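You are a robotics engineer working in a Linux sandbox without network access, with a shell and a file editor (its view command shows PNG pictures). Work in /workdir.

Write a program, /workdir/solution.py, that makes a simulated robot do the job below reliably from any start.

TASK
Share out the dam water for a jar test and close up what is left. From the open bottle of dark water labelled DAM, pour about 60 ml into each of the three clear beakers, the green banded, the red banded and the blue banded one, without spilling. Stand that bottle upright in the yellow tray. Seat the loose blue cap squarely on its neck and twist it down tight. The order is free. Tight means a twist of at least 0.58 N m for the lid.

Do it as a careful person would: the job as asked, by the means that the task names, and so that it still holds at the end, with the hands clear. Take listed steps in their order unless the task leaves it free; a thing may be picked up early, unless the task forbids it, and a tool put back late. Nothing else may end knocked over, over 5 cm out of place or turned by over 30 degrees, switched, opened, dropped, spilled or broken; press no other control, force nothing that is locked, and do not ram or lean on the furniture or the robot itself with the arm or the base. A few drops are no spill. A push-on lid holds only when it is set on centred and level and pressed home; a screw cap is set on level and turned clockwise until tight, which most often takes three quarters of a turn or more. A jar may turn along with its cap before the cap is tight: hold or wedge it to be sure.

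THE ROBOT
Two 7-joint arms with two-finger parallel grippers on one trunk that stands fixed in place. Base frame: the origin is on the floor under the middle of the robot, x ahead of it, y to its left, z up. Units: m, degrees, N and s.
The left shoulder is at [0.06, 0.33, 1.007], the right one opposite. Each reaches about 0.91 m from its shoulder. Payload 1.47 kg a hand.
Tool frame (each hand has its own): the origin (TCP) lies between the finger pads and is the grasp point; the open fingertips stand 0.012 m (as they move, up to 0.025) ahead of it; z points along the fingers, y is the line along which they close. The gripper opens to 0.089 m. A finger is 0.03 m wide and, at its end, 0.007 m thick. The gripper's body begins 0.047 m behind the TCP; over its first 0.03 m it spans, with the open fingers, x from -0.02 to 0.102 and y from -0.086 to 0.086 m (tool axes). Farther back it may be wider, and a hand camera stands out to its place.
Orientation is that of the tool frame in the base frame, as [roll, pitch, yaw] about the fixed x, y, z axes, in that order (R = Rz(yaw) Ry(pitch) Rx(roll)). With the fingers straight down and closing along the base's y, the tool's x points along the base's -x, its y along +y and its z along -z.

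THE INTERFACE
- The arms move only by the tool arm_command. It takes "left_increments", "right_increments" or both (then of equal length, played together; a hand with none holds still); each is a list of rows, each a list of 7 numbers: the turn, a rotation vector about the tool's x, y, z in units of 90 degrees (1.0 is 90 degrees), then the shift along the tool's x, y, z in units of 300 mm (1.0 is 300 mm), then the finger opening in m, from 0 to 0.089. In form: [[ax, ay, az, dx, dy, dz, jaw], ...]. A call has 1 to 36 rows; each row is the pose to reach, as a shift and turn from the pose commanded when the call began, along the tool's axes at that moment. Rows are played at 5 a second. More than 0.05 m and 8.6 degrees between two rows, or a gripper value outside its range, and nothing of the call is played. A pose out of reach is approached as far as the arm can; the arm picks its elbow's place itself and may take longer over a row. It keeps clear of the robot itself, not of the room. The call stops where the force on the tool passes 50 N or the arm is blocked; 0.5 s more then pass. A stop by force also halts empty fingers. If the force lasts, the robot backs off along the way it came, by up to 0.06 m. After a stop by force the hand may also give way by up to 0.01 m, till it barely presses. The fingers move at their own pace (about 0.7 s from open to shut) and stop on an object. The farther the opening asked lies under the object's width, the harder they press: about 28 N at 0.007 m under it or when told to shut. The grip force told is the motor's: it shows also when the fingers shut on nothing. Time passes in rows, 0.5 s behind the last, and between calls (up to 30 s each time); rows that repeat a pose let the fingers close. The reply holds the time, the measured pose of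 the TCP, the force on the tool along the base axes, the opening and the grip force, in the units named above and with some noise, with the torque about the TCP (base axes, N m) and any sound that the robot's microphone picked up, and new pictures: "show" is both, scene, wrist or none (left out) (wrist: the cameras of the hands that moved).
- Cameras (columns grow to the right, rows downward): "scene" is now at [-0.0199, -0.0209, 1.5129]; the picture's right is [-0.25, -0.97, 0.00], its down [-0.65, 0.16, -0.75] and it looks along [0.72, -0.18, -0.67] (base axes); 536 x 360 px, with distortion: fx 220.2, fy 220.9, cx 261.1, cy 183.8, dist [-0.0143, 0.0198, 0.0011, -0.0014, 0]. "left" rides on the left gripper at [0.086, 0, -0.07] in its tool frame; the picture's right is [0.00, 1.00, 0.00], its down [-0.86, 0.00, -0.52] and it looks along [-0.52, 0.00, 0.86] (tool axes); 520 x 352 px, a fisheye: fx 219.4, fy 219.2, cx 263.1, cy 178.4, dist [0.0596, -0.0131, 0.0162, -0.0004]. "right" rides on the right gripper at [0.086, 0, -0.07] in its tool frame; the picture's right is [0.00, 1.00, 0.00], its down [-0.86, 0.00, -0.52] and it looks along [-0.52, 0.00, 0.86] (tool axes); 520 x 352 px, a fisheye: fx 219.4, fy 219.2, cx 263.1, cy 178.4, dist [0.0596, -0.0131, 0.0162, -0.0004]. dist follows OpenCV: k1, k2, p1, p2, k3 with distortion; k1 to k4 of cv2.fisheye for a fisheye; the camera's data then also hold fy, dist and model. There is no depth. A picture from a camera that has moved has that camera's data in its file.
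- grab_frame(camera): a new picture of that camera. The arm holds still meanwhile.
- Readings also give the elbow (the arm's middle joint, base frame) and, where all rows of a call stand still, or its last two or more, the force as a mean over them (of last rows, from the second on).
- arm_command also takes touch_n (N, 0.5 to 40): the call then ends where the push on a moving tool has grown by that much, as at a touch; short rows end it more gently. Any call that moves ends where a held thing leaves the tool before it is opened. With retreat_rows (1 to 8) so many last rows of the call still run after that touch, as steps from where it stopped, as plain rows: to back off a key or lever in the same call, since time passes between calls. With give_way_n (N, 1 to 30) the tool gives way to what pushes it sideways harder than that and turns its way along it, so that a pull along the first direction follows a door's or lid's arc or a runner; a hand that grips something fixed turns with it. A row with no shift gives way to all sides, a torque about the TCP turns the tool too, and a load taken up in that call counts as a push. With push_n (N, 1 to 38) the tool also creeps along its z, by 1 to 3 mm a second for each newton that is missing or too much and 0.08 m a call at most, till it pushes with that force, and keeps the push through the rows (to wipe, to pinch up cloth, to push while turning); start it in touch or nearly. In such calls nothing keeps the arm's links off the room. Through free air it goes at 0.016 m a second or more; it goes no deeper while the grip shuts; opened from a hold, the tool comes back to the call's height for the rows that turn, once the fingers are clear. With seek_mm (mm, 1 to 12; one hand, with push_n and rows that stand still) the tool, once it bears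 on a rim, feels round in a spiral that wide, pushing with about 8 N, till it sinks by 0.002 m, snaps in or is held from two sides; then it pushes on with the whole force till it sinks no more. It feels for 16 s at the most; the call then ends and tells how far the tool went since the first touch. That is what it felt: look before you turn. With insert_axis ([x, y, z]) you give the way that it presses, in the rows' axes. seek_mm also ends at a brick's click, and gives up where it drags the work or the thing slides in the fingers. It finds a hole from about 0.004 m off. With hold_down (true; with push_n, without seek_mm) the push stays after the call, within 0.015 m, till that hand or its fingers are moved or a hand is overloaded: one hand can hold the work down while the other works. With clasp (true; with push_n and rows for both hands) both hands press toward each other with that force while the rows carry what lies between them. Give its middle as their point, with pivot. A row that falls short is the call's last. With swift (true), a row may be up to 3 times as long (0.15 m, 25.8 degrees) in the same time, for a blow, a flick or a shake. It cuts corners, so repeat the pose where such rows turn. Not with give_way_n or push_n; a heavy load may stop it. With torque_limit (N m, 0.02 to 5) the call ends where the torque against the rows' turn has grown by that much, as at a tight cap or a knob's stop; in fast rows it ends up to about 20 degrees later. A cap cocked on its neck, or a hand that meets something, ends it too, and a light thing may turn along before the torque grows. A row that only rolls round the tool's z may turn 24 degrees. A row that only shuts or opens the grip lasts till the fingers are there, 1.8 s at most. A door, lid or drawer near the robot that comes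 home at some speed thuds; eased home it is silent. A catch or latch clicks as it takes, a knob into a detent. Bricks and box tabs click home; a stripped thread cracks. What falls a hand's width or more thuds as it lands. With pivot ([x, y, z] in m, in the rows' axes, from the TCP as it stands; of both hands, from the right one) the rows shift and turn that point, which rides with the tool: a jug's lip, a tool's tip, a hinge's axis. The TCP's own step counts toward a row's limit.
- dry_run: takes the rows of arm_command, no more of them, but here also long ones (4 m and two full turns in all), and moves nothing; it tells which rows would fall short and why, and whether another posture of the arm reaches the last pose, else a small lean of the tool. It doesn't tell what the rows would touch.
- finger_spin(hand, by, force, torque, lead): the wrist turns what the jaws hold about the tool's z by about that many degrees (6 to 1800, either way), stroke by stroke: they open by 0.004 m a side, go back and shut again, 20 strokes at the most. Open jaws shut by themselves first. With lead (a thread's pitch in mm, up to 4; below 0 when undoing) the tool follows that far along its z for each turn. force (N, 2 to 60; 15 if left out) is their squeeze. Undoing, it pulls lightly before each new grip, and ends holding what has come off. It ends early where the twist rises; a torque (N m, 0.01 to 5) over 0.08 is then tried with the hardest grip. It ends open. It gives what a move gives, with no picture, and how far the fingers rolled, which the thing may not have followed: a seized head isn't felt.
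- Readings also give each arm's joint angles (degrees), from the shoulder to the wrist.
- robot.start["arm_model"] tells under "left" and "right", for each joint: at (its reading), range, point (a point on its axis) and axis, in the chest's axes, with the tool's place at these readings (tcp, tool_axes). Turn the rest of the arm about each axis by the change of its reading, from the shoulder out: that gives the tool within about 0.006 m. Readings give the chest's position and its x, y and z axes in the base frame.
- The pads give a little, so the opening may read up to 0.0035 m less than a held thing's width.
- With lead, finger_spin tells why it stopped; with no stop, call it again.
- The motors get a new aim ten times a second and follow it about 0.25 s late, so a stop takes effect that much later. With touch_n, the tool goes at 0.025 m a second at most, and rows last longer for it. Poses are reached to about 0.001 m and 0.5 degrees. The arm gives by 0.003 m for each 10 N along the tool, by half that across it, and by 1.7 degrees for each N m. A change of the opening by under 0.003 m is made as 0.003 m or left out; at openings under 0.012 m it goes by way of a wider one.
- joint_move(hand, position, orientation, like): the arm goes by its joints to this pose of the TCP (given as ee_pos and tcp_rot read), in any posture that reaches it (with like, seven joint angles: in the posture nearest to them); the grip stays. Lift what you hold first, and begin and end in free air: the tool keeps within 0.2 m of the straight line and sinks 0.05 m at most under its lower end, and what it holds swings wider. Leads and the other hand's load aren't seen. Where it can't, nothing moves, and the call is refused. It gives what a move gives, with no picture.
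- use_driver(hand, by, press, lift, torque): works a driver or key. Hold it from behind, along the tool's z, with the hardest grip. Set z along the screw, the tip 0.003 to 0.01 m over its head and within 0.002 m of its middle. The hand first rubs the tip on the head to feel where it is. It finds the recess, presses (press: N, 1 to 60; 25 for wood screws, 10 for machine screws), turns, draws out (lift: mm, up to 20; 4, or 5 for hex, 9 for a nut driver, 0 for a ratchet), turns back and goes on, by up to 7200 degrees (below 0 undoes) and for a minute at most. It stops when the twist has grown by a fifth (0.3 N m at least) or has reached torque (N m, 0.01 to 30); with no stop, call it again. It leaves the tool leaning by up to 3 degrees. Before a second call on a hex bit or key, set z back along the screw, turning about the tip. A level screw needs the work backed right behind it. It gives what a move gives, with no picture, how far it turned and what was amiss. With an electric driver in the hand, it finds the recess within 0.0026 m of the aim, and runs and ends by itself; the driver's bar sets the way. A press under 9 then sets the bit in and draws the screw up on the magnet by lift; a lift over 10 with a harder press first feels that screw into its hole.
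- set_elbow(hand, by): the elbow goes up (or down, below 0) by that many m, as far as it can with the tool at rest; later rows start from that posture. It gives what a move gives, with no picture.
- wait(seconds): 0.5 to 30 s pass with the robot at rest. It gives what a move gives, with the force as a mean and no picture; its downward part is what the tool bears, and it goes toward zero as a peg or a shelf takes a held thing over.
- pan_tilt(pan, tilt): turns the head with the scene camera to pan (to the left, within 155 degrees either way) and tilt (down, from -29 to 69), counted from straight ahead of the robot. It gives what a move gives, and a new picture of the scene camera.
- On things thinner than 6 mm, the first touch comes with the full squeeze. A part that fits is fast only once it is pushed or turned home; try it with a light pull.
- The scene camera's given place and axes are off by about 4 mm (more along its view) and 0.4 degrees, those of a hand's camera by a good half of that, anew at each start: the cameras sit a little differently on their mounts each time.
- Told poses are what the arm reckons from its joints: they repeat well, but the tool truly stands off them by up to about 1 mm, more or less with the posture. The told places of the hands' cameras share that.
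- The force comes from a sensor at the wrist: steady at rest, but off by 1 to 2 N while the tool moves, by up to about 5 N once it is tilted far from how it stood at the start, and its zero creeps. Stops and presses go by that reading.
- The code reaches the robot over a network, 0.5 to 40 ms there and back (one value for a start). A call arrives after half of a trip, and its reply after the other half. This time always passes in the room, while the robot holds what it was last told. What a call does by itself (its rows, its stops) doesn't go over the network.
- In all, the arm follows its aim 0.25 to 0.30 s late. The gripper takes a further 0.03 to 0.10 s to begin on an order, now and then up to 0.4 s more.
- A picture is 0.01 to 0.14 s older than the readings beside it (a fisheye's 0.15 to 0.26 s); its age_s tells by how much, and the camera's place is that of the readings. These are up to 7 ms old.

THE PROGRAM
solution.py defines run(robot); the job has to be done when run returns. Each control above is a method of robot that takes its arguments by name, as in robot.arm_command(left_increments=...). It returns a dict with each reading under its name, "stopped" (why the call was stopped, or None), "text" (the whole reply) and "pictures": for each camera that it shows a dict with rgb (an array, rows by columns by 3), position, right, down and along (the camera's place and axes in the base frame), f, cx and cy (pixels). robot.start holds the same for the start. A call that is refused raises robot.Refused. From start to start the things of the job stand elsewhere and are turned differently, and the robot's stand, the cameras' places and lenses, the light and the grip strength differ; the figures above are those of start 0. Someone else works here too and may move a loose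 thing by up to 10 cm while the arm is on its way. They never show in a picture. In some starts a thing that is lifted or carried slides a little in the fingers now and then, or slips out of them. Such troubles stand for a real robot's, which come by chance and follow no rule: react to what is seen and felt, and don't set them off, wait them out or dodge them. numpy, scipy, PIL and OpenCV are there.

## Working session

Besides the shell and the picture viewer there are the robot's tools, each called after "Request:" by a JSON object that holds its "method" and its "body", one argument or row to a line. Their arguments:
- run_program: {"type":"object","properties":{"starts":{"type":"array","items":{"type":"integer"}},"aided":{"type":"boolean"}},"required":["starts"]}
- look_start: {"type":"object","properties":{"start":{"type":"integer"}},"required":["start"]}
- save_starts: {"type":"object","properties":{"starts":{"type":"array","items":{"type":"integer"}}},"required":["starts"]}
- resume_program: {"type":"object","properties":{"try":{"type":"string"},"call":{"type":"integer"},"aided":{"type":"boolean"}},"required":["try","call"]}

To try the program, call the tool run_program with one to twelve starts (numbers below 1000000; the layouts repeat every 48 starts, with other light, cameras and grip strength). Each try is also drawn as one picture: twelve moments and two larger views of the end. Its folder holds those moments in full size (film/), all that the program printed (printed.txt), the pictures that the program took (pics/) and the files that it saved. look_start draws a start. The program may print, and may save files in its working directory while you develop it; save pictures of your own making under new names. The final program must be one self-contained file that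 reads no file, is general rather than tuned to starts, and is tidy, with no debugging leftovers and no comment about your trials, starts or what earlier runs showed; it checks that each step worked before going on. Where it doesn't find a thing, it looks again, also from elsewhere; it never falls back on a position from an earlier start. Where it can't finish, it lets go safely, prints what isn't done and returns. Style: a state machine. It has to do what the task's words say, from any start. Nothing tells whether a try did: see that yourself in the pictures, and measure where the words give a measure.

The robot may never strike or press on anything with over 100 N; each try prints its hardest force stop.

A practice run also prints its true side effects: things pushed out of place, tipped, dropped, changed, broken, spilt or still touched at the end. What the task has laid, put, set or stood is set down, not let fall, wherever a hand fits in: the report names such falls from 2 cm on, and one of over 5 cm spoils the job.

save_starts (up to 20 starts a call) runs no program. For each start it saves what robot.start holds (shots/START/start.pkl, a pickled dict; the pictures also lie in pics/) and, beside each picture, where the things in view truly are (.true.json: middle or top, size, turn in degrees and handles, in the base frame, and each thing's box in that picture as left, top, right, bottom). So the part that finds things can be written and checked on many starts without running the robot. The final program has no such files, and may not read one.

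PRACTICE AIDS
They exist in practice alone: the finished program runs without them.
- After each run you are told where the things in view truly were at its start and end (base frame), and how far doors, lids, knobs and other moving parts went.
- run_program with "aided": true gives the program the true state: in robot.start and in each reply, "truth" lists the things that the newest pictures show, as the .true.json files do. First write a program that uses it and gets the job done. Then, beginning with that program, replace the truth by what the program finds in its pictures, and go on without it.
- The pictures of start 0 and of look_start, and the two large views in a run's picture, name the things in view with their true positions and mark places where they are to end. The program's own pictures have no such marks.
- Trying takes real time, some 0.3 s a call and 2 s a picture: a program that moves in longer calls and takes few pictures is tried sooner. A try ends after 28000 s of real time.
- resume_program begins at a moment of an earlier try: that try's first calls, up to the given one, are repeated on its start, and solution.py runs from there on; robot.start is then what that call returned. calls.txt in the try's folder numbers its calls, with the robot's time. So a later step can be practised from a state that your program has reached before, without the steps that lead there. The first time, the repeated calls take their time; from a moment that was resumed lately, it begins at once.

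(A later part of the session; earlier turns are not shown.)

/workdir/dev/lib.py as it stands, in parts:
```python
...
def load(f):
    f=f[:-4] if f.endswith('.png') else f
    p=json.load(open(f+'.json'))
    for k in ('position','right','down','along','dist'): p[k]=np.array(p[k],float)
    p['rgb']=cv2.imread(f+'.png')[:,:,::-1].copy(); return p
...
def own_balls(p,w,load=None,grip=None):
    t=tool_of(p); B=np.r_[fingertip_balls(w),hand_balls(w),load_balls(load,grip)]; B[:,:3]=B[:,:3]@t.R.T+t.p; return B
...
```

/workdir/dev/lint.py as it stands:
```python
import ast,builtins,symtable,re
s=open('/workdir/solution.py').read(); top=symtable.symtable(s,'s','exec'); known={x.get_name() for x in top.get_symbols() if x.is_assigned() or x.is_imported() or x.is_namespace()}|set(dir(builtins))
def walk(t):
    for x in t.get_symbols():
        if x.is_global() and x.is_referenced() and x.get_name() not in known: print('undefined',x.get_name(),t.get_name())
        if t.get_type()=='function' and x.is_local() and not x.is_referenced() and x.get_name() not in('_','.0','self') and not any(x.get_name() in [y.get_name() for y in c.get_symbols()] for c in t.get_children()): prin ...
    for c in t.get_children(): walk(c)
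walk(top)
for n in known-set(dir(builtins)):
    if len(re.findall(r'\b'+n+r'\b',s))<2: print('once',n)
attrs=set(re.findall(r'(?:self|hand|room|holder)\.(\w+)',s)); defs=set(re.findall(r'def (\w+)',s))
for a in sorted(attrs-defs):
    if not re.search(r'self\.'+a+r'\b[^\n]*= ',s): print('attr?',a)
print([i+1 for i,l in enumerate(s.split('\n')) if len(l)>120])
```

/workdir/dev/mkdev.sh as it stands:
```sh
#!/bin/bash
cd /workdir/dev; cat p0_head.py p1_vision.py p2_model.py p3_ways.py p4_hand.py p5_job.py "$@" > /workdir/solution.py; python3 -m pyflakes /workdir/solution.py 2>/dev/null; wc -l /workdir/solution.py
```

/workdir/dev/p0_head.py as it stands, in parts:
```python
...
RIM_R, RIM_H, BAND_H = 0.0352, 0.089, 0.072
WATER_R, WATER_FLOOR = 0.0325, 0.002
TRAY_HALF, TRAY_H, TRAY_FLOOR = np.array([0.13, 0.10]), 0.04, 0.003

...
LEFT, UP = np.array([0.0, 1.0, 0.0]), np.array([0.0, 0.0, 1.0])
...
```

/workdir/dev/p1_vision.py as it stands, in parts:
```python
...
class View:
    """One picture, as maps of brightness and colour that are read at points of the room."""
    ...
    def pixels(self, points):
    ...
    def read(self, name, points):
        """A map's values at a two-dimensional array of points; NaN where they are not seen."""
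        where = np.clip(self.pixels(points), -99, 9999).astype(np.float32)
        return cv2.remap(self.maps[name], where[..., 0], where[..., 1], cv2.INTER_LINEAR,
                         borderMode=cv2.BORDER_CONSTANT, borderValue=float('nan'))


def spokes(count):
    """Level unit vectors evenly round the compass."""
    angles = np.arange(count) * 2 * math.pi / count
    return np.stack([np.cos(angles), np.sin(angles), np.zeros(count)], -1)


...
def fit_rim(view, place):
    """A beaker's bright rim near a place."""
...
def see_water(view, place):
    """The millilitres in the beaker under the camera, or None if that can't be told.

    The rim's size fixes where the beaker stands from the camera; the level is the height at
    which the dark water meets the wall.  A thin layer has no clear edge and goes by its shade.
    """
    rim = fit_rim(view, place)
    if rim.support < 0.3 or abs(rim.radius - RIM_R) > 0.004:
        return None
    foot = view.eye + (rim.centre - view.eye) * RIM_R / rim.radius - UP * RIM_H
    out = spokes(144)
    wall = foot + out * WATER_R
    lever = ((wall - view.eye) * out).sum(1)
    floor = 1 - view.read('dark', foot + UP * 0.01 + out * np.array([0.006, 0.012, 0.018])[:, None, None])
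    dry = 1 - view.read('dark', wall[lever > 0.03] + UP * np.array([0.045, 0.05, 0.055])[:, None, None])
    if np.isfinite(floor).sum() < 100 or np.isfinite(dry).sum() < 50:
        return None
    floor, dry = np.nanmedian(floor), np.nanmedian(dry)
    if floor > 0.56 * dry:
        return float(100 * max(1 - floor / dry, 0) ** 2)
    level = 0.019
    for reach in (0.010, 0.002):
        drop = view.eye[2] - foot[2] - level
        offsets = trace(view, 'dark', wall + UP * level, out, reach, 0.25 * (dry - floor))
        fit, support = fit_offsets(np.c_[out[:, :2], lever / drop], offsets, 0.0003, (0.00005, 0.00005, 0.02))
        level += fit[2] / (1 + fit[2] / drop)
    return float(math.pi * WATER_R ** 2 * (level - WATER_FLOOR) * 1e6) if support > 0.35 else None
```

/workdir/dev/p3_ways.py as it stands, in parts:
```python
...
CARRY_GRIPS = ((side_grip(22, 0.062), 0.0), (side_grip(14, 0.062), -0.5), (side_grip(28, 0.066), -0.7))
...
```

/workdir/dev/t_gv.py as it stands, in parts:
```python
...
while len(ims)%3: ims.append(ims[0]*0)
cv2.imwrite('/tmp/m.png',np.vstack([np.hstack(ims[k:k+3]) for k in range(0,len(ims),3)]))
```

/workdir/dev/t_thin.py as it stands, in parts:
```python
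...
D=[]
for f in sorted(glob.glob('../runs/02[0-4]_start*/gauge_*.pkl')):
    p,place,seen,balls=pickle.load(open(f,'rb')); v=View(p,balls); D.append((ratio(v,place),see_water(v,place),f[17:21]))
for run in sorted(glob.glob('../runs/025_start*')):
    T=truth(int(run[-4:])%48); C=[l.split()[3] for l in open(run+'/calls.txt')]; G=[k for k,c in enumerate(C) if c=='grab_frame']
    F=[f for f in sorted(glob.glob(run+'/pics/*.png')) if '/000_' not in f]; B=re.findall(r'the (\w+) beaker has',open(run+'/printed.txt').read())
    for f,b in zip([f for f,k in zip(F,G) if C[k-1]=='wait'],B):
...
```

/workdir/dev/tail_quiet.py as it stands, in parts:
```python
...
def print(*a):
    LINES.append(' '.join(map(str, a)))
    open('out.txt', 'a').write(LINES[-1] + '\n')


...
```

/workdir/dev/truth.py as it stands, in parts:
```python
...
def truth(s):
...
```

```bash
cd /workdir/dev; cat lib.py | head -60; cat > t_thin2.py <<'EOF'
from lib import *
import re
def parts(v,place):
    rim=fit_rim(v,place); foot=v.eye+(rim.centre-v.eye)*RIM_R/rim.radius-UP*RIM_H; out=spokes(144); wall=foot+out*WATER_R; lever=((wall-v.eye)*out).sum(1)
    fl=1-v.read('dark',foot+UP*.01+out*np.array([.006,.012,.018])[:,None,None]); dry=1-v.read('dark',wall[lever>.03]+UP*np.array([.045,.05,.055])[:,None,None])
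    return np.nanmedian(fl)/np.nanmedian(dry), foot
D=[]
for f in sorted(glob.glob('../runs/02[0-4]_start*/gauge_*.pkl')):
    p,place,seen,balls=pickle.load(open(f,'rb')); v=View(p,balls); D.append((*parts(v,place),see_water(v,place),f[17:21],v))
for run in sorted(glob.glob('../runs/02[5-9]_start*')):
    T=truth(int(run[-4:])%48); C=[l.split()[3] for l in open(run+'/calls.txt')]; G=[k for k,c in enumerate(C) if c=='grab_frame']
    F=[f for f in sorted(glob.glob(run+'/pics/*.png')) if '/000_' not in f]; B=re.findall(r'the (\w+) beaker has',open(run+'/printed.txt').read())
    for f,b in zip([f for f,k in zip(F,G) if C[k-1]=='wait'],B):
        p=load(f); v=View(p,own_balls(p,.058,'bottle',CARRY_GRIPS[0][0])); D.append((*parts(v,T[b]),see_water(v,T[b]),run[-4:],v))
D=sorted([d for d in D if 0.43<d[0]<0.66],key=lambda d:d[0])
ims=[]
for r,foot,ml,s,v in D:
    print('%s ratio %.3f read %s shade %.1f'%(s,r,ml and round(ml,1),100*(1-r)**2))
for r,foot,ml,s,v in D[-12:]:
    p=v.pic; im=cv2.resize(p['rgb'][:,:,::-1],None,fx=3,fy=3,interpolation=cv2.INTER_CUBIC)
    c=(v.pixels(foot+UP*.04)*3).astype(int); im=cv2.copyMakeBorder(im,300,300,300,300,0)[c[1]+300-150:c[1]+300+150,c[0]+300-150:c[0]+300+150].copy()
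    cv2.putText(im,'%s r%.2f %s'%(s,r,ml and round(ml,1)),(2,14),0,.5,(0,255,255)); ims.append(im)
while len(ims)%4: ims.append(ims[0]*0)
cv2.imwrite('/tmp/m.png',np.vstack([np.hstack(ims[k:k+4]) for k in range(0,len(ims),4)]))
EOF
python3 t_thin2.py
```

```text
import json,glob,sys,time,pickle,os
from truth import truth
for f in ('p0_head.py','p1_vision.py','p2_model.py','p3_ways.py','p4_hand.py','p5_job.py'):
    exec(compile(open('/workdir/dev/'+f).read(),f,'exec'))
np.set_printoptions(precision=4,suppress=True,linewidth=160)
def load(f):
    f=f[:-4] if f.endswith('.png') else f
    p=json.load(open(f+'.json'))
    for k in ('position','right','down','along','dist'): p[k]=np.array(p[k],float)
    p['rgb']=cv2.imread(f+'.png')[:,:,::-1].copy(); return p
def tool_of(p):
    C=np.array([[0,1,0],[-0.8563,0,-0.5166],[-0.5166,0,0.8563]]).T
    R=np.array([p['right'],p['down'],p['along']]).T@C.T
    R=Rotation.from_matrix(R).as_matrix()
    return Pose(p['position']-R@CAMERA,R)
def frame_of(p,grip):
    t=tool_of(p); A=t.R@grip.R.T; return Pose(t.p-A@grip.p,A)
def own_balls(p,w,load=None,grip=None):
    t=tool_of(p); B=np.r_[fingertip_balls(w),hand_balls(w),load_balls(load,grip)]; B[:,:3]=B[:,:3]@t.R.T+t.p; return B
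def draw(p,pts,col=(0,255,0),im=None,sc=2):
    if im is None: im=cv2.resize(p['rgb'][:,:,::-1].copy(),None,fx=sc,fy=sc,interpolation=cv2.INTER_CUBIC)
    for u,v in View(p).pixels(pts): 
        if abs(u)<2000 and abs(v)<2000: cv2.circle(im,(int((u+.5)*sc),int((v+.5)*sc)),1,col,-1)
    return im
1032 ratio 0.431 read 36.3 shade 32.3
1044 ratio 0.431 read 44.7 shade 32.3
1030 ratio 0.432 read 33.3 shade 32.3
1049 ratio 0.433 read 37.5 shade 32.2
1094 ratio 0.433 read 40.8 shade 32.1
2032 ratio 0.434 read 35.9 shade 32.1
1019 ratio 0.434 read 43.0 shade 32.0
1044 ratio 0.436 read 42.1 shade 31.8
2021 ratio 0.439 read 34.0 shade 31.5
1094 ratio 0.440 read 39.3 shade 31.4
1051 ratio 0.448 read 44.3 shade 30.5
2030 ratio 0.449 read 35.6 shade 30.4
1051 ratio 0.449 read 39.5 shade 30.3
1030 ratio 0.452 read 34.1 shade 30.1
1040 ratio 0.453 read 39.5 shade 29.9
2034 ratio 0.455 read 35.3 shade 29.7
2036 ratio 0.458 read 37.6 shade 29.4
2031 ratio 0.460 read 41.2 shade 29.1
1021 ratio 0.462 read 41.2 shade 28.9
1030 ratio 0.463 read 41.7 shade 28.8
1047 ratio 0.470 read 34.5 shade 28.1
1019 ratio 0.476 read 36.8 shade 27.5
1032 ratio 0.478 read 34.0 shade 27.2
2039 ratio 0.479 read 34.2 shade 27.1
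2032 ratio 0.487 read 31.6 shade 26.3
2035 ratio 0.491 read 36.7 shade 25.9
1008 ratio 0.494 read 29.5 shade 25.6
2032 ratio 0.538 read -16.6 shade 21.3
1051 ratio 0.580 read 17.6 shade 17.6
1081 ratio 0.583 read 17.4 shade 17.4
2039 ratio 0.583 read 17.4 shade 17.4
1053 ratio 0.586 read 17.2 shade 17.2
1081 ratio 0.596 read 16.4 shade 16.4
1021 ratio 0.596 read 16.3 shade 16.3
2030 ratio 0.597 read 16.3 shade 16.3
1053 ratio 0.597 read 16.2 shade 16.2
1030 ratio 0.611 read 15.1 shade 15.1
1014 ratio 0.612 read 15.1 shade 15.1
1047 ratio 0.616 read 14.8 shade 14.8
1044 ratio 0.625 read 14.1 shade 14.1
1047 ratio 0.627 read 13.9 shade 13.9
1094 ratio 0.629 read 13.7 shade 13.7
1032 ratio 0.629 read 13.7 shade 13.7
1094 ratio 0.630 read 13.7 shade 13.7
1008 ratio 0.633 read 13.4 shade 13.4
1015 ratio 0.633 read 13.4 shade 13.4
1068 ratio 0.634 read 13.4 shade 13.4
1040 ratio 0.636 read 13.3 shade 13.3
2026 ratio 0.638 read 13.1 shade 13.1
1030 ratio 0.639 read 13.1 shade 13.1
2034 ratio 0.639 read 13.0 shade 13.0
1035 ratio 0.645 read 12.6 shade 12.6
1032 ratio 0.646 read 12.5 shade 12.5
2021 ratio 0.647 read 12.4 shade 12.4
1006 ratio 0.649 read 12.3 shade 12.3
1010 ratio 0.652 read 12.1 shade 12.1
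2033 ratio 0.652 read 12.1 shade 12.1
2037 ratio 0.653 read 12.1 shade 12.1
2024 ratio 0.658 read 11.7 shade 11.7
```

View /tmp/m.png

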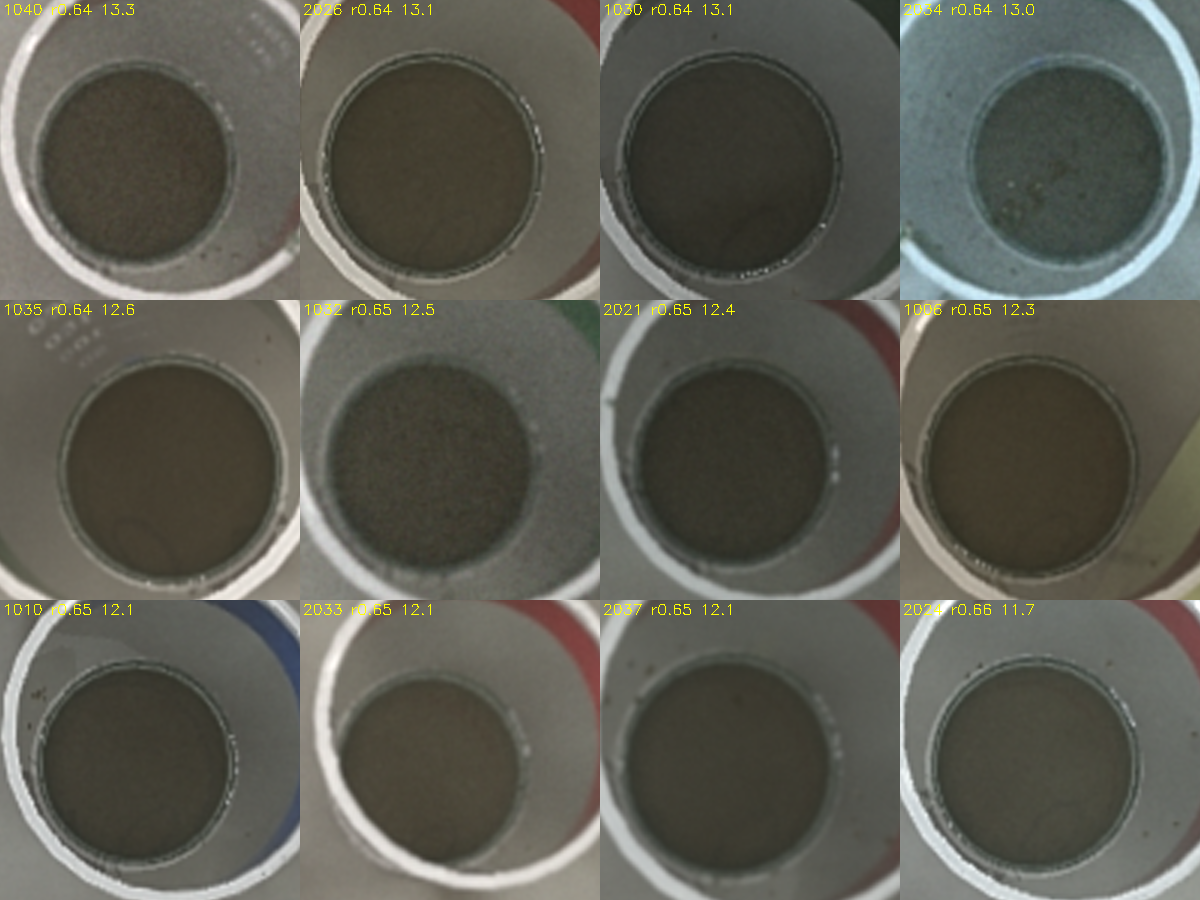

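```bash
cd /workdir/dev; python3 - <<'EOF'
s=open('p1_vision.py').read()
a="""    if floor > 0.56 * dry:
        return float(100 * max(1 - floor / dry, 0) ** 2)
"""
b="""    by_shade = float(100 * max(1 - floor / dry, 0) ** 2)
    if by_shade < THIN_LAYER:
        return by_shade
"""
assert s.count(a)==1; s=s.replace(a,b)
a="""    return float(math.pi * WATER_R ** 2 * (level - WATER_FLOOR) * 1e6) if support > 0.35 else None
"""
b="""    if support < 0.35:
        return None
    by_edge = float(math.pi * WATER_R ** 2 * (level - WATER_FLOOR) * 1e6)
    return by_edge if by_edge > THIN_LAYER else by_shade
"""
assert s.count(a)==1; s=s.replace(a,b)
open('p1_vision.py','w').write(s)
s=open('p0_head.py').read()
a="WATER_R, WATER_FLOOR = 0.0325, 0.002\n"
assert s.count(a)==1; s=s.replace(a,a+"THIN_LAYER = 22.0           # less water than this hardly climbs a beaker's wall\n")
open('p0_head.py','w').write(s)
EOF
python3 t_thin.py; ./mkdev.sh; python3 lint.py; diff ../solution.py clean_v1.py; cat mall.sh
```

```text
266 pictures; unread: []
shade 0.25-0.30 n= 17 read 57 .. 74 median 62 | by shade 53
shade 0.30-0.35 n= 95 read 40 .. 66 median 59 | by shade 46
shade 0.35-0.40 n= 63 read 38 .. 63 median 50 | by shade 39
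shade 0.40-0.45 n= 35 read 33 .. 45 median 39 | by shade 33
shade 0.45-0.50 n= 14 read 30 .. 42 median 36 | by shade 28
shade 0.50-0.56 n=  1 read 21 .. 21 median 21 | by shade 22
shade 0.56-0.60 n=  8 read 16 .. 18 median 17 | by shade 18
shade 0.60-0.65 n= 19 read 12 .. 15 median 13 | by shade 14
shade 0.65-2.00 n= 14 read 8 .. 12 median 11 | by shade 0
1553 /workdir/solution.py
unused step path
unused swing path
unused place band_colour
unused known see_beakers
unused jaw fingertip_balls
unused linkage hand_balls
unused radius gaps
unused level gaps
unused worth foresee
unused grip ways_to_pour
unused here rows
unused others free_spots
attr? DRUMS
attr? WIDTHS
[]
37d36
< THIN_LAYER = 22.0           # less water than this hardly climbs a beaker's wall
443,445c442,443
<     by_shade = float(100 * max(1 - floor / dry, 0) ** 2)
<     if by_shade < THIN_LAYER:
<         return by_shade
---
>     if floor > 0.56 * dry:
>         return float(100 * max(1 - floor / dry, 0) ** 2)
452,455c450
<     if support < 0.35:
<         return None
<     by_edge = float(math.pi * WATER_R ** 2 * (level - WATER_FLOOR) * 1e6)
<     return by_edge if by_edge > THIN_LAYER else by_shade
---
>     return float(math.pi * WATER_R ** 2 * (level - WATER_FLOOR) * 1e6) if support > 0.35 else None
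#!/bin/bash
cd /workdir/dev; python3 mock.py $1 $(seq 0 2 47) > /tmp/ma.txt 2>&1 & python3 mock.py $1 $(seq 1 2 47) > /tmp/mb.txt 2>&1; wait
cat /tmp/ma.txt /tmp/mb.txt | sort -n > /tmp/mock_all.txt; grep -c "Done" /tmp/mock_all.txt; awk '!/Done. takes [23] rec 0/ || /\[\(-([5-9]|[1-9][0-9])\./' /tmp/mock_all.txt | cut -c1-150; echo takes3: $(grep "takes 3" /tmp/mock_all.txt | cut -d' ' -f1)
```

```bash
cd /workdir/dev; timeout 500 python3 mock.py 26 2>&1 | tail -30
```

```text
26 Done. takes 2 rec 0 cap right sim 294 cpu 6 worst [(-3.2, 'bottle', 'right'), (-2.0, 'bottle', 'right')]
```

Request:
{"method": "run_program", "body": {
  "starts": [2042,2044,2045,2046,2047,2050,2051,2053,2056,2058,2060,2063],
  "aided": false
}}

```text
start 2042: the program ran to its end; ended at 325 s after 187 calls; force stops 0; side effects: none; picture: runs/026_start2042/film.png
truly, at the start (base frame, m): sample bottle middle [0.709, -0.041, 0.946], turned 143.0 degrees; green banded beaker middle [0.793, -0.194, 0.925], turned -14.0 degrees; red banded beaker middle [0.767, -0.461, 0.925], turned 83.0 degrees; blue banded beaker middle [0.653, -0.207, 0.925], turned -17.0 degrees; yellow fittings tray top [0.69, 0.181, 0.883], turned 87.0 degrees
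truly, at the end (base frame, m): sample bottle middle [0.691, 0.19, 0.95], turned 130.0 degrees; green banded beaker middle [0.793, -0.194, 0.925], turned -15.0 degrees; red banded beaker middle [0.767, -0.461, 0.925], turned 83.0 degrees; blue banded beaker middle [0.653, -0.207, 0.925], turned -17.0 degrees; yellow fittings tray top [0.69, 0.181, 0.883], turned 87.0 degrees; lid middle [0.691, 0.19, 1.013], turned 140.0 degrees; fittings tray middle [0.69, 0.181, 0.9], turned 87.0 degrees
truly, parts that move: ball valve handle turns from 0 (shut) to 90 (open) degrees: -0 at the start, -0 to -0 on the way, -0 at the end; turbidity meter read button slides from 0 (shut) to 3 (open) mm: -0 at the start, -0 to -0 on the way, -0 at the end; pump rollers turns from 0 (shut) to 360 (open) degrees: -0 at the start, -0 to -0 on the way, -0 at the end; dosing pump dose dial turns from 0 (shut) to 120 (open) degrees: -0 at the start, -0 to -0 on the way, -0 at the end; elbows drawer slides from 0 (shut) to 368 (open) mm: 0 at the start, 0 to 0 on the way, 0 at the end; turbidity meter zero button slides from 0 (shut) to 3 (open) mm: -0 at the start, -0 to -0 on the way, -0 at the end; turbidity meter power button slides from 0 (shut) to 3 (open) mm: -0 at the start, -0 to -0 on the way, -0 at the end
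survey
take_bottle
pour
  the red beaker has 15 ml
  the red beaker has 65 ml
pour
  the bottle has slid by 2 mm
pour
  the blue beaker has 38 ml
  the blue beaker has 60 ml
pour
  the bottle has slid by 6 mm
pour
  the green beaker has 44 ml
  the green beaker has 63 ml
pour
set_down
take_cap
steady_bottle
seat_cap
tighten
  the cap bears a twist of 0.64 N m
leave_bottle
take_bottle
stand_in_tray
survey
Done.

start 2044: the program ran to its end; ended at 321 s after 184 calls; force stops 0; side effects: none; picture: runs/026_start2044/film.png
truly, at the start (base frame, m): sample bottle middle [0.689, -0.149, 0.946], turned 144.0 degrees; green banded beaker middle [0.793, -0.186, 0.925], turned -164.0 degrees; red banded beaker middle [0.708, -0.442, 0.925], turned 104.0 degrees; blue banded beaker middle [0.777, -0.31, 0.925], turned -59.0 degrees; yellow fittings tray top [0.735, 0.176, 0.883], turned 132.0 degrees; lid middle [0.68, -0.073, 0.888], turned 0.0 degrees
truly, at the end (base frame, m): sample bottle middle [0.732, 0.182, 0.95], turned -146.0 degrees; green banded beaker middle [0.793, -0.186, 0.925], turned -164.0 degrees; red banded beaker middle [0.708, -0.442, 0.925], turned 104.0 degrees; blue banded beaker middle [0.777, -0.31, 0.925], turned -59.0 degrees; yellow fittings tray top [0.735, 0.176, 0.883], turned 132.0 degrees; lid middle [0.732, 0.182, 1.013], turned -172.0 degrees; fittings tray middle [0.735, 0.176, 0.9], turned 132.0 degrees
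truly, parts that move: ball valve handle turns from 0 (shut) to 90 (open) degrees: -0 at the start, -0 to -0 on the way, -0 at the end; elbows drawer slides from 0 (shut) to 368 (open) mm: 0 at the start, 0 to 0 on the way, 0 at the end; pump rollers turns from 0 (shut) to 360 (open) degrees: -0 at the start, -0 to -0 on the way, -0 at the end; dosing pump dose dial turns from 0 (shut) to 120 (open) degrees: -0 at the start, -0 to -0 on the way, -0 at the end; turbidity meter zero button slides from 0 (shut) to 3 (open) mm: -0 at the start, -0 to -0 on the way, -0 at the end; turbidity meter read button slides from 0 (shut) to 3 (open) mm: -0 at the start, -0 to -0 on the way, -0 at the end; turbidity meter power button slides from 0 (shut) to 3 (open) mm: -0 at the start, -0 to -0 on the way, -0 at the end; acidity meter read button slides from 0 (shut) to 3 (open) mm: -0 at the start, -0 to -0 on the way, -0 at the end
survey
take_bottle
pour
  the blue beaker has 11 ml
  the blue beaker has 45 ml
  the blue beaker has 64 ml
pour
  the green beaker has 44 ml
  the green beaker has 61 ml
pour
  the red beaker has 37 ml
  the red beaker has 56 ml
pour
set_down
take_cap
steady_bottle
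seat_cap
tighten
  the cap bears a twist of 0.65 N m
leave_bottle
take_bottle
stand_in_tray
survey
Done.

start 2045: the program ran to its end; ended at 318 s after 183 calls; force stops 0; side effects: none; picture: runs/026_start2045/film.png
truly, at the start (base frame, m): sample bottle middle [0.768, 0.24, 0.946], turned 132.0 degrees; green banded beaker middle [0.654, 0.036, 0.925], turned 110.0 degrees; red banded beaker middle [0.68, -0.261, 0.925], turned -7.0 degrees; blue banded beaker middle [0.625, -0.129, 0.925], turned -20.0 degrees; yellow fittings tray top [0.642, 0.521, 0.883], turned -90.0 degrees
truly, at the end (base frame, m): sample bottle middle [0.642, 0.523, 0.95], turned 160.0 degrees; green banded beaker middle [0.654, 0.036, 0.925], turned 110.0 degrees; red banded beaker middle [0.68, -0.261, 0.925], turned -7.0 degrees; blue banded beaker middle [0.625, -0.129, 0.925], turned -20.0 degrees; yellow fittings tray top [0.642, 0.521, 0.883], turned -90.0 degrees; lid middle [0.642, 0.523, 1.013], turned -35.0 degrees; fittings tray middle [0.642, 0.521, 0.9], turned -90.0 degrees
truly, parts that move: turbidity meter power button slides from 0 (shut) to 3 (open) mm: -0 at the start, -0 to -0 on the way, -0 at the end; acidity meter read button slides from 0 (shut) to 3 (open) mm: -0 at the start, -0 to -0 on the way, -0 at the end; acidity meter power button slides from 0 (shut) to 3 (open) mm: -0 at the start, -0 to -0 on the way, -0 at the end; ball valve handle turns from 0 (shut) to 90 (open) degrees: -0 at the start, -0 to -0 on the way, -0 at the end; turbidity meter read button slides from 0 (shut) to 3 (open) mm: -0 at the start, -0 to -0 on the way, -0 at the end; turbidity meter zero button slides from 0 (shut) to 3 (open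) mm: -0 at the start, -0 to -0 on the way, -0 at the end; pump rollers turns from 0 (shut) to 360 (open) degrees: -0 at the start, -0 to -0 on the way, -0 at the end; dosing pump dose dial turns from 0 (shut) to 120 (open) degrees: -0 at the start, -0 to -0 on the way, -0 at the end
survey
take_bottle
pour
  the red beaker has 11 ml
  the red beaker has 66 ml
pour
  the green beaker has 44 ml
  the green beaker has 60 ml
pour
  the blue beaker has 44 ml
  the blue beaker has 59 ml
  the bottle has slid by 3 mm
pour
set_down
  the bottle has slid by 7 mm
set_down
take_cap
steady_bottle
seat_cap
tighten
  the cap bears a twist of 0.66 N m
leave_bottle
take_bottle
stand_in_tray
survey
Done.

start 2046: the program ran to its end; ended at 319 s after 189 calls; force stops 0; side effects: none; picture: runs/026_start2046/film.png
truly, at the start (base frame, m): sample bottle middle [0.648, -0.171, 0.946], turned 72.0 degrees; green banded beaker middle [0.766, -0.183, 0.925], turned -70.0 degrees; red banded beaker middle [0.781, -0.331, 0.925], turned 12.0 degrees; blue banded beaker middle [0.63, -0.413, 0.925], turned -160.0 degrees; yellow fittings tray top [0.666, 0.219, 0.883], turned 130.0 degrees; lid middle [0.63, -0.071, 0.888], turned 0.0 degrees
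truly, at the end (base frame, m): sample bottle middle [0.668, 0.205, 0.95], turned 96.0 degrees; green banded beaker middle [0.766, -0.183, 0.925], turned -70.0 degrees; red banded beaker middle [0.781, -0.331, 0.925], turned 12.0 degrees; blue banded beaker middle [0.63, -0.413, 0.925], turned -160.0 degrees; yellow fittings tray top [0.666, 0.219, 0.883], turned 130.0 degrees; lid middle [0.668, 0.205, 1.013], turned 147.0 degrees; fittings tray middle [0.666, 0.219, 0.9], turned 130.0 degrees
truly, parts that move: ball valve handle turns from 0 (shut) to 90 (open) degrees: -0 at the start, -0 to -0 on the way, -0 at the end; elbows drawer slides from 0 (shut) to 368 (open) mm: 0 at the start, 0 to 0 on the way, 0 at the end; pump rollers turns from 0 (shut) to 360 (open) degrees: -0 at the start, -0 to -0 on the way, -0 at the end; dosing pump dose dial turns from 0 (shut) to 120 (open) degrees: -0 at the start, -0 to -0 on the way, -0 at the end; turbidity meter read button slides from 0 (shut) to 3 (open) mm: -0 at the start, -0 to -0 on the way, -0 at the end; turbidity meter zero button slides from 0 (shut) to 3 (open) mm: -0 at the start, -0 to -0 on the way, -0 at the end; turbidity meter power button slides from 0 (shut) to 3 (open) mm: -0 at the start, -0 to -0 on the way, -0 at the end; acidity meter read button slides from 0 (shut) to 3 (open) mm: -0 at the start, -0 to -0 on the way, -0 at the end
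survey
take_bottle
pour
  the bottle has slid by 6 mm
pour
  the green beaker has 8 ml
  the green beaker has 55 ml
  the green beaker has 58 ml
pour
  the red beaker has 36 ml
  the red beaker has 61 ml
pour
  the blue beaker has 41 ml
  the blue beaker has 61 ml
pour
set_down
take_cap
steady_bottle
seat_cap
tighten
  the cap bears a twist of 0.77 N m
leave_bottle
take_bottle
stand_in_tray
survey
Done.

start 2047: the program ran to its end; ended at 322 s after 195 calls; force stops 0; side effects: none; picture: runs/026_start2047/film.png
truly, at the start (base frame, m): sample bottle middle [0.591, 0.375, 0.946], turned -135.0 degrees; green banded beaker middle [0.785, 0.047, 0.925], turned 48.0 degrees; red banded beaker middle [0.667, -0.3, 0.925], turned -144.0 degrees; blue banded beaker middle [0.659, 0.063, 0.925], turned -2.0 degrees; yellow fittings tray top [0.696, 0.603, 0.883], turned -162.0 degrees; lid middle [0.63, 0.232, 0.888], turned 0.0 degrees
truly, at the end (base frame, m): sample bottle middle [0.693, 0.606, 0.95], turned -111.0 degrees; green banded beaker middle [0.785, 0.047, 0.925], turned 48.0 degrees; red banded beaker middle [0.667, -0.3, 0.925], turned -144.0 degrees; blue banded beaker middle [0.659, 0.063, 0.925], turned -2.0 degrees; yellow fittings tray top [0.696, 0.603, 0.883], turned -162.0 degrees; lid middle [0.693, 0.606, 1.013], turned 12.0 degrees
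truly, parts that move: vials drawer slides from 0 (shut) to 368 (open) mm: 0 at the start, 0 to 0 on the way, 0 at the end; ball valve handle turns from 0 (shut) to 90 (open) degrees: -0 at the start, -0 to -0 on the way, -0 at the end; elbows drawer slides from 0 (shut) to 368 (open) mm: 0 at the start, 0 to 0 on the way, 0 at the end; pump rollers turns from 0 (shut) to 360 (open) degrees: -0 at the start, -0 to -0 on the way, -0 at the end; dosing pump dose dial turns from 0 (shut) to 120 (open) degrees: -0 at the start, -0 to -0 on the way, -0 at the end; turbidity meter lid turns from 0 (shut) to 100 (open) degrees: -0 at the start, -0 to -0 on the way, -0 at the end; turbidity meter read button slides from 0 (shut) to 3 (open) mm: -0 at the start, -0 to -0 on the way, -0 at the end; turbidity meter zero button slides from 0 (shut) to 3 (open) mm: -0 at the start, -0 to -0 on the way, -0 at the end
survey
take_bottle
pour
  the red beaker has 12 ml
  the red beaker has 58 ml
pour
  the green beaker has 38 ml
  the green beaker has 58 ml
pour
  the bottle has slid by 2 mm
pour
  the blue beaker has 40 ml
  the blue beaker has 61 ml
pour
set_down
  the bottle has slid by 5 mm
set_down
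take_cap
steady_bottle
seat_cap
tighten
  the cap bears a twist of 0.85 N m
leave_bottle
take_bottle
stand_in_tray
  the bottle has slid by 9 mm
stand_in_tray
survey
Done.

start 2050: the program ran to its end; ended at 316 s after 184 calls; force stops 0; side effects: none; picture: runs/026_start2050/film.png
truly, at the start (base frame, m): sample bottle middle [0.785, -0.002, 0.946], turned -155.0 degrees; green banded beaker middle [0.802, -0.247, 0.925], turned 173.0 degrees; red banded beaker middle [0.698, -0.504, 0.925], turned -117.0 degrees; blue banded beaker middle [0.828, -0.365, 0.925], turned -20.0 degrees; yellow fittings tray top [0.704, 0.232, 0.883], turned -89.0 degrees
truly, at the end (base frame, m): sample bottle middle [0.685, 0.25, 0.95], turned -160.0 degrees; green banded beaker middle [0.802, -0.247, 0.925], turned 173.0 degrees; red banded beaker middle [0.698, -0.504, 0.925], turned -117.0 degrees; blue banded beaker middle [0.828, -0.365, 0.925], turned -20.0 degrees; yellow fittings tray top [0.704, 0.232, 0.883], turned -89.0 degrees; lid middle [0.685, 0.25, 1.012], turned -141.0 degrees; fittings tray middle [0.704, 0.232, 0.9], turned -89.0 degrees
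truly, parts that move: ball valve handle turns from 0 (shut) to 90 (open) degrees: -0 at the start, -0 to -0 on the way, -0 at the end; turbidity meter zero button slides from 0 (shut) to 3 (open) mm: -0 at the start, -0 to -0 on the way, -0 at the end; turbidity meter read button slides from 0 (shut) to 3 (open) mm: -0 at the start, -0 to -0 on the way, -0 at the end; turbidity meter power button slides from 0 (shut) to 3 (open) mm: -0 at the start, -0 to -0 on the way, -0 at the end; pump rollers turns from 0 (shut) to 360 (open) degrees: -0 at the start, -0 to -0 on the way, -0 at the end; dosing pump dose dial turns from 0 (shut) to 120 (open) degrees: -0 at the start, -0 to -0 on the way, -0 at the end; elbows drawer slides from 0 (shut) to 368 (open) mm: 0 at the start, 0 to 0 on the way, 0 at the end; vials drawer slides from 0 (shut) to 368 (open) mm: 0 at the start, 0 to 0 on the way, 0 at the end
survey
take_bottle
pour
  the blue beaker has 11 ml
  the blue beaker has 50 ml
  the blue beaker has 63 ml
pour
  the green beaker has 50 ml
  the green beaker has 59 ml
pour
  the red beaker has 47 ml
  the red beaker has 57 ml
pour
set_down
take_cap
steady_bottle
seat_cap
tighten
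  the cap bears a twist of 0.65 N m
leave_bottle
take_bottle
stand_in_tray
survey
Done.

start 2051: the program ran to its end; ended at 157 s after 144 calls; force stops 0; side effects: none; picture: runs/026_start2051/film.png
truly, at the start (base frame, m): sample bottle middle [0.746, -0.176, 0.946], turned -106.0 degrees; green banded beaker middle [0.753, -0.411, 0.925], turned 31.0 degrees; red banded beaker middle [0.625, -0.412, 0.925], turned 30.0 degrees; blue banded beaker middle [0.599, -0.259, 0.925], turned -105.0 degrees; yellow fittings tray top [0.664, 0.258, 0.883], turned 169.0 degrees; lid middle [0.63, -0.104, 0.888], turned 0.0 degrees
truly, at the end (base frame, m): sample bottle middle [0.746, -0.176, 0.946], turned -106.0 degrees; green banded beaker middle [0.753, -0.411, 0.925], turned 31.0 degrees; red banded beaker middle [0.625, -0.412, 0.925], turned 30.0 degrees; blue banded beaker middle [0.599, -0.259, 0.925], turned -105.0 degrees; yellow fittings tray top [0.664, 0.258, 0.883], turned 169.0 degrees
truly, parts that move: ball valve handle turns from 0 (shut) to 90 (open) degrees: -0 at the start, -0 to -0 on the way, -0 at the end; turbidity meter read button slides from 0 (shut) to 3 (open) mm: -0 at the start, -0 to -0 on the way, -0 at the end; turbidity meter zero button slides from 0 (shut) to 3 (open) mm: -0 at the start, -0 to -0 on the way, -0 at the end
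survey
take_bottle
take_bottle
take_bottle
take_bottle
take_bottle
take_bottle
take_bottle
take_bottle
take_bottle
take_bottle
take_bottle
take_bottle
take_bottle
take_bottle
give_up
recover
Not done: the green beaker has 0 ml; the red beaker has 0 ml; the blue beaker has 0 ml; the cap is not tight; the bottle is not in the tray

start 2053: the program ran to its end; ended at 323 s after 180 calls; force stops 0; side effects: none; picture: runs/026_start2053/film.png
truly, at the start (base frame, m): sample bottle middle [0.766, 0.278, 0.946], turned -127.0 degrees; green banded beaker middle [0.787, 0.053, 0.925], turned -91.0 degrees; red banded beaker middle [0.706, -0.158, 0.925], turned -111.0 degrees; blue banded beaker middle [0.615, -0.048, 0.925], turned 52.0 degrees; yellow fittings tray top [0.694, 0.547, 0.883], turned -127.0 degrees
truly, at the end (base frame, m): sample bottle middle [0.687, 0.559, 0.95], turned -86.0 degrees; green banded beaker middle [0.787, 0.053, 0.925], turned -91.0 degrees; red banded beaker middle [0.706, -0.158, 0.925], turned -111.0 degrees; blue banded beaker middle [0.615, -0.048, 0.925], turned 52.0 degrees; yellow fittings tray top [0.694, 0.547, 0.883], turned -127.0 degrees; lid middle [0.687, 0.559, 1.013], turned 94.0 degrees
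truly, parts that move: acidity meter read button slides from 0 (shut) to 3 (open) mm: -0 at the start, -0 to -0 on the way, -0 at the end; acidity meter power button slides from 0 (shut) to 3 (open) mm: -0 at the start, -0 to -0 on the way, -0 at the end; turbidity meter power button slides from 0 (shut) to 3 (open) mm: -0 at the start, -0 to -0 on the way, -0 at the end; electrode arm slides from 0 (shut) to 90 (open) mm: 0.1 at the start, 0.1 to 0.1 on the way, 0.1 at the end; ball valve handle turns from 0 (shut) to 90 (open) degrees: -0 at the start, -0 to -0 on the way, -0 at the end; turbidity meter read button slides from 0 (shut) to 3 (open) mm: -0 at the start, -0 to -0 on the way, -0 at the end; turbidity meter lid turns from 0 (shut) to 100 (open) degrees: -0 at the start, -0 to -0 on the way, -0 at the end; pump rollers turns from 0 (shut) to 360 (open) degrees: -0 at the start, -0 to -0 on the way, -0 at the end
survey
take_bottle
pour
  the red beaker has 12 ml
  the red beaker has 58 ml
pour
  the green beaker has 40 ml
  the green beaker has 64 ml
pour
  the blue beaker has 37 ml
  the blue beaker has 58 ml
pour
set_down
take_cap
steady_bottle
seat_cap
tighten
  the cap bears a twist of 0.66 N m
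leave_bottle
take_bottle
stand_in_tray
survey
Done.

start 2056: the program ran to its end; ended at 321 s after 179 calls; force stops 0; side effects: none; picture: runs/026_start2056/film.png
truly, at the start (base frame, m): sample bottle middle [0.716, 0.16, 0.946], turned -80.0 degrees; green banded beaker middle [0.744, -0.018, 0.925], turned -76.0 degrees; red banded beaker middle [0.795, -0.23, 0.925], turned 95.0 degrees; blue banded beaker middle [0.588, -0.034, 0.925], turned 108.0 degrees; yellow fittings tray top [0.692, 0.366, 0.883], turned -160.0 degrees
truly, at the end (base frame, m): sample bottle middle [0.689, 0.373, 0.95], turned -71.0 degrees; green banded beaker middle [0.744, -0.018, 0.925], turned -76.0 degrees; red banded beaker middle [0.795, -0.23, 0.925], turned 95.0 degrees; blue banded beaker middle [0.588, -0.034, 0.925], turned 108.0 degrees; yellow fittings tray top [0.692, 0.366, 0.883], turned -160.0 degrees; lid middle [0.689, 0.373, 1.013], turned -167.0 degrees; fittings tray middle [0.692, 0.366, 0.9], turned -160.0 degrees
truly, parts that move: turbidity meter power button slides from 0 (shut) to 3 (open) mm: -0 at the start, -0 to -0 on the way, -0 at the end; turbidity meter zero button slides from 0 (shut) to 3 (open) mm: -0 at the start, -0 to -0 on the way, -0 at the end; ball valve handle turns from 0 (shut) to 90 (open) degrees: -0 at the start, -0 to -0 on the way, -0 at the end; turbidity meter read button slides from 0 (shut) to 3 (open) mm: -0 at the start, -0 to -0 on the way, -0 at the end; pump rollers turns from 0 (shut) to 360 (open) degrees: -0 at the start, -0 to -0 on the way, -0 at the end; dosing pump dose dial turns from 0 (shut) to 120 (open) degrees: -0 at the start, -0 to -0 on the way, -0 at the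 end; elbows drawer slides from 0 (shut) to 368 (open) mm: 0 at the start, 0 to 0 on the way, 0 at the end; left glassware cupboard door turns from 0 (shut) to 100 (open) degrees: 0 at the start, 0 to 0 on the way, 0 at the end
survey
take_bottle
pour
  the red beaker has 14 ml
  the red beaker has 60 ml
pour
  the blue beaker has 44 ml
  the blue beaker has 59 ml
pour
  the green beaker has 42 ml
  the green beaker has 60 ml
pour
set_down
take_cap
steady_bottle
seat_cap
tighten
  the cap bears a twist of 0.67 N m
leave_bottle
take_bottle
stand_in_tray
survey
Done.

start 2058: the program ran to its end; ended at 324 s after 188 calls; force stops 0; side effects: none; picture: runs/026_start2058/film.png
truly, at the start (base frame, m): sample bottle middle [0.78, -0.074, 0.946], turned 104.0 degrees; green banded beaker middle [0.637, -0.159, 0.925], turned 80.0 degrees; red banded beaker middle [0.631, -0.277, 0.925], turned -99.0 degrees; blue banded beaker middle [0.733, -0.262, 0.925], turned 171.0 degrees; yellow fittings tray top [0.709, 0.312, 0.883], turned -2.0 degrees
truly, at the end (base frame, m): sample bottle middle [0.717, 0.32, 0.95], turned 138.0 degrees; green banded beaker middle [0.637, -0.159, 0.925], turned 80.0 degrees; red banded beaker middle [0.631, -0.277, 0.925], turned -99.0 degrees; blue banded beaker middle [0.733, -0.262, 0.925], turned 171.0 degrees; yellow fittings tray top [0.709, 0.312, 0.883], turned -2.0 degrees; lid middle [0.717, 0.32, 1.013], turned 58.0 degrees; fittings tray middle [0.709, 0.312, 0.9], turned -2.0 degrees
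truly, parts that move: ball valve handle turns from 0 (shut) to 90 (open) degrees: -0 at the start, -0 to -0 on the way, -0 at the end; turbidity meter read button slides from 0 (shut) to 3 (open) mm: -0 at the start, -0 to -0 on the way, -0 at the end; turbidity meter zero button slides from 0 (shut) to 3 (open) mm: -0 at the start, -0 to -0 on the way, -0 at the end; elbows drawer slides from 0 (shut) to 368 (open) mm: 0 at the start, 0 to 0 on the way, 0 at the end; pump rollers turns from 0 (shut) to 360 (open) degrees: -0 at the start, -0 to -0 on the way, -0 at the end; dosing pump dose dial turns from 0 (shut) to 120 (open) degrees: -0 at the start, -0 to -0 on the way, -0 at the end; turbidity meter power button slides from 0 (shut) to 3 (open) mm: -0 at the start, -0 to -0 on the way, -0 at the end; electrode arm slides from 0 (shut) to 90 (open) mm: 0.1 at the start, 0.1 to 0.1 on the way, 0.1 at the end
survey
take_bottle
pour
  the red beaker has 9 ml
  the red beaker has 53 ml
  the red beaker has 63 ml
pour
  the blue beaker has 43 ml
  the blue beaker has 66 ml
pour
  the green beaker has 42 ml
  the green beaker has 61 ml
pour
set_down
take_cap
steady_bottle
seat_cap
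tighten
  the cap bears a twist of 0.77 N m
leave_bottle
take_bottle
stand_in_tray
survey
Done.

start 2060: the program ran to its end; ended at 331 s after 186 calls; force stops 0; side effects: none; picture: runs/026_start2060/film.png
truly, at the start (base frame, m): sample bottle middle [0.782, 0.138, 0.946], turned -2.0 degrees; green banded beaker middle [0.801, -0.236, 0.925], turned -58.0 degrees; red banded beaker middle [0.686, -0.444, 0.925], turned -162.0 degrees; blue banded beaker middle [0.756, -0.015, 0.925], turned -123.0 degrees; yellow fittings tray top [0.751, 0.386, 0.883], turned -124.0 degrees
truly, at the end (base frame, m): sample bottle middle [0.753, 0.389, 0.95], turned 23.0 degrees; green banded beaker middle [0.801, -0.236, 0.925], turned -58.0 degrees; red banded beaker middle [0.686, -0.444, 0.925], turned -162.0 degrees; blue banded beaker middle [0.756, -0.015, 0.925], turned -123.0 degrees; yellow fittings tray top [0.751, 0.386, 0.883], turned -124.0 degrees; lid middle [0.753, 0.389, 1.013], turned 94.0 degrees; fittings tray middle [0.751, 0.386, 0.9], turned -124.0 degrees
truly, parts that move: turbidity meter read button slides from 0 (shut) to 3 (open) mm: -0 at the start, -0 to -0 on the way, -0 at the end; turbidity meter power button slides from 0 (shut) to 3 (open) mm: -0 at the start, -0 to -0 on the way, -0 at the end; turbidity meter zero button slides from 0 (shut) to 3 (open) mm: -0 at the start, -0 to -0 on the way, -0 at the end; ball valve handle turns from 0 (shut) to 90 (open) degrees: -0 at the start, -0 to -0 on the way, -0 at the end; elbows drawer slides from 0 (shut) to 368 (open) mm: 0 at the start, 0 to 0 on the way, 0 at the end; pump rollers turns from 0 (shut) to 360 (open) degrees: -0 at the start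, -0 to -0 on the way, -0 at the end; dosing pump dose dial turns from 0 (shut) to 120 (open) degrees: -0 at the start, -0 to -0 on the way, -0 at the end; acidity meter read button slides from 0 (shut) to 3 (open) mm: -0 at the start, -0 to -0 on the way, -0 at the end
survey
take_bottle
pour
  the red beaker has 12 ml
  the red beaker has 54 ml
  the red beaker has 60 ml
pour
  the green beaker has 43 ml
  the green beaker has 64 ml
pour
  the blue beaker has 42 ml
  the blue beaker has 57 ml
pour
set_down
take_cap
steady_bottle
seat_cap
tighten
  the cap bears a twist of 0.68 N m
leave_bottle
take_bottle
stand_in_tray
survey
Done.

start 2063: the program ran to its end; ended at 344 s after 204 calls; force stops 0; side effects: none; picture: runs/026_start2063/film.png
truly, at the start (base frame, m): sample bottle middle [0.786, 0.189, 0.946], turned 176.0 degrees; green banded beaker middle [0.681, 0.076, 0.925], turned -100.0 degrees; red banded beaker middle [0.712, -0.198, 0.925], turned 94.0 degrees; blue banded beaker middle [0.604, -0.167, 0.925], turned 171.0 degrees; yellow fittings tray top [0.692, 0.577, 0.883], turned 84.0 degrees
truly, at the end (base frame, m): sample bottle middle [0.692, 0.586, 0.95], turned -172.0 degrees; green banded beaker middle [0.681, 0.076, 0.925], turned -100.0 degrees; red banded beaker middle [0.712, -0.198, 0.925], turned 94.0 degrees; blue banded beaker middle [0.604, -0.167, 0.925], turned 171.0 degrees; yellow fittings tray top [0.692, 0.577, 0.883], turned 84.0 degrees; lid middle [0.692, 0.586, 1.013], turned 62.0 degrees
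truly, parts that move: acidity meter read button slides from 0 (shut) to 3 (open) mm: -0 at the start, -0 to -0 on the way, -0 at the end; electrode arm slides from 0 (shut) to 90 (open) mm: 0.1 at the start, 0.1 to 0.1 on the way, 0.1 at the end; turbidity meter power button slides from 0 (shut) to 3 (open) mm: -0 at the start, -0 to -0 on the way, -0 at the end; turbidity meter zero button slides from 0 (shut) to 3 (open) mm: -0 at the start, -0 to -0 on the way, -0 at the end; turbidity meter read button slides from 0 (shut) to 3 (open) mm: -0 at the start, -0 to -0 on the way, -0 at the end; ball valve handle turns from 0 (shut) to 90 (open) degrees: -0 at the start, -0 to -0 on the way, -0 at the end; pump rollers turns from 0 (shut) to 360 (open) degrees: -0 at the start, -0 to -0 on the way, -0 at the end; dosing pump dose dial turns from 0 (shut) to 120 (open) degrees: -0 at the start, -0 to -0 on the way, -0 at the end
survey
take_bottle
pour
  the blue beaker has 12 ml
  the blue beaker has 57 ml
pour
  the red beaker has 38 ml
  the red beaker has 62 ml
pour
  the green beaker has 39 ml
  the green beaker has 62 ml
pour
set_down
take_cap
steady_bottle
seat_cap
  the cap has slid by 3 mm
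tighten
  the cap bears a twist of 0.78 N m
leave_bottle
take_bottle
  the bottle has left the left hand
recover
survey
take_bottle
stand_in_tray
survey
Done.
```

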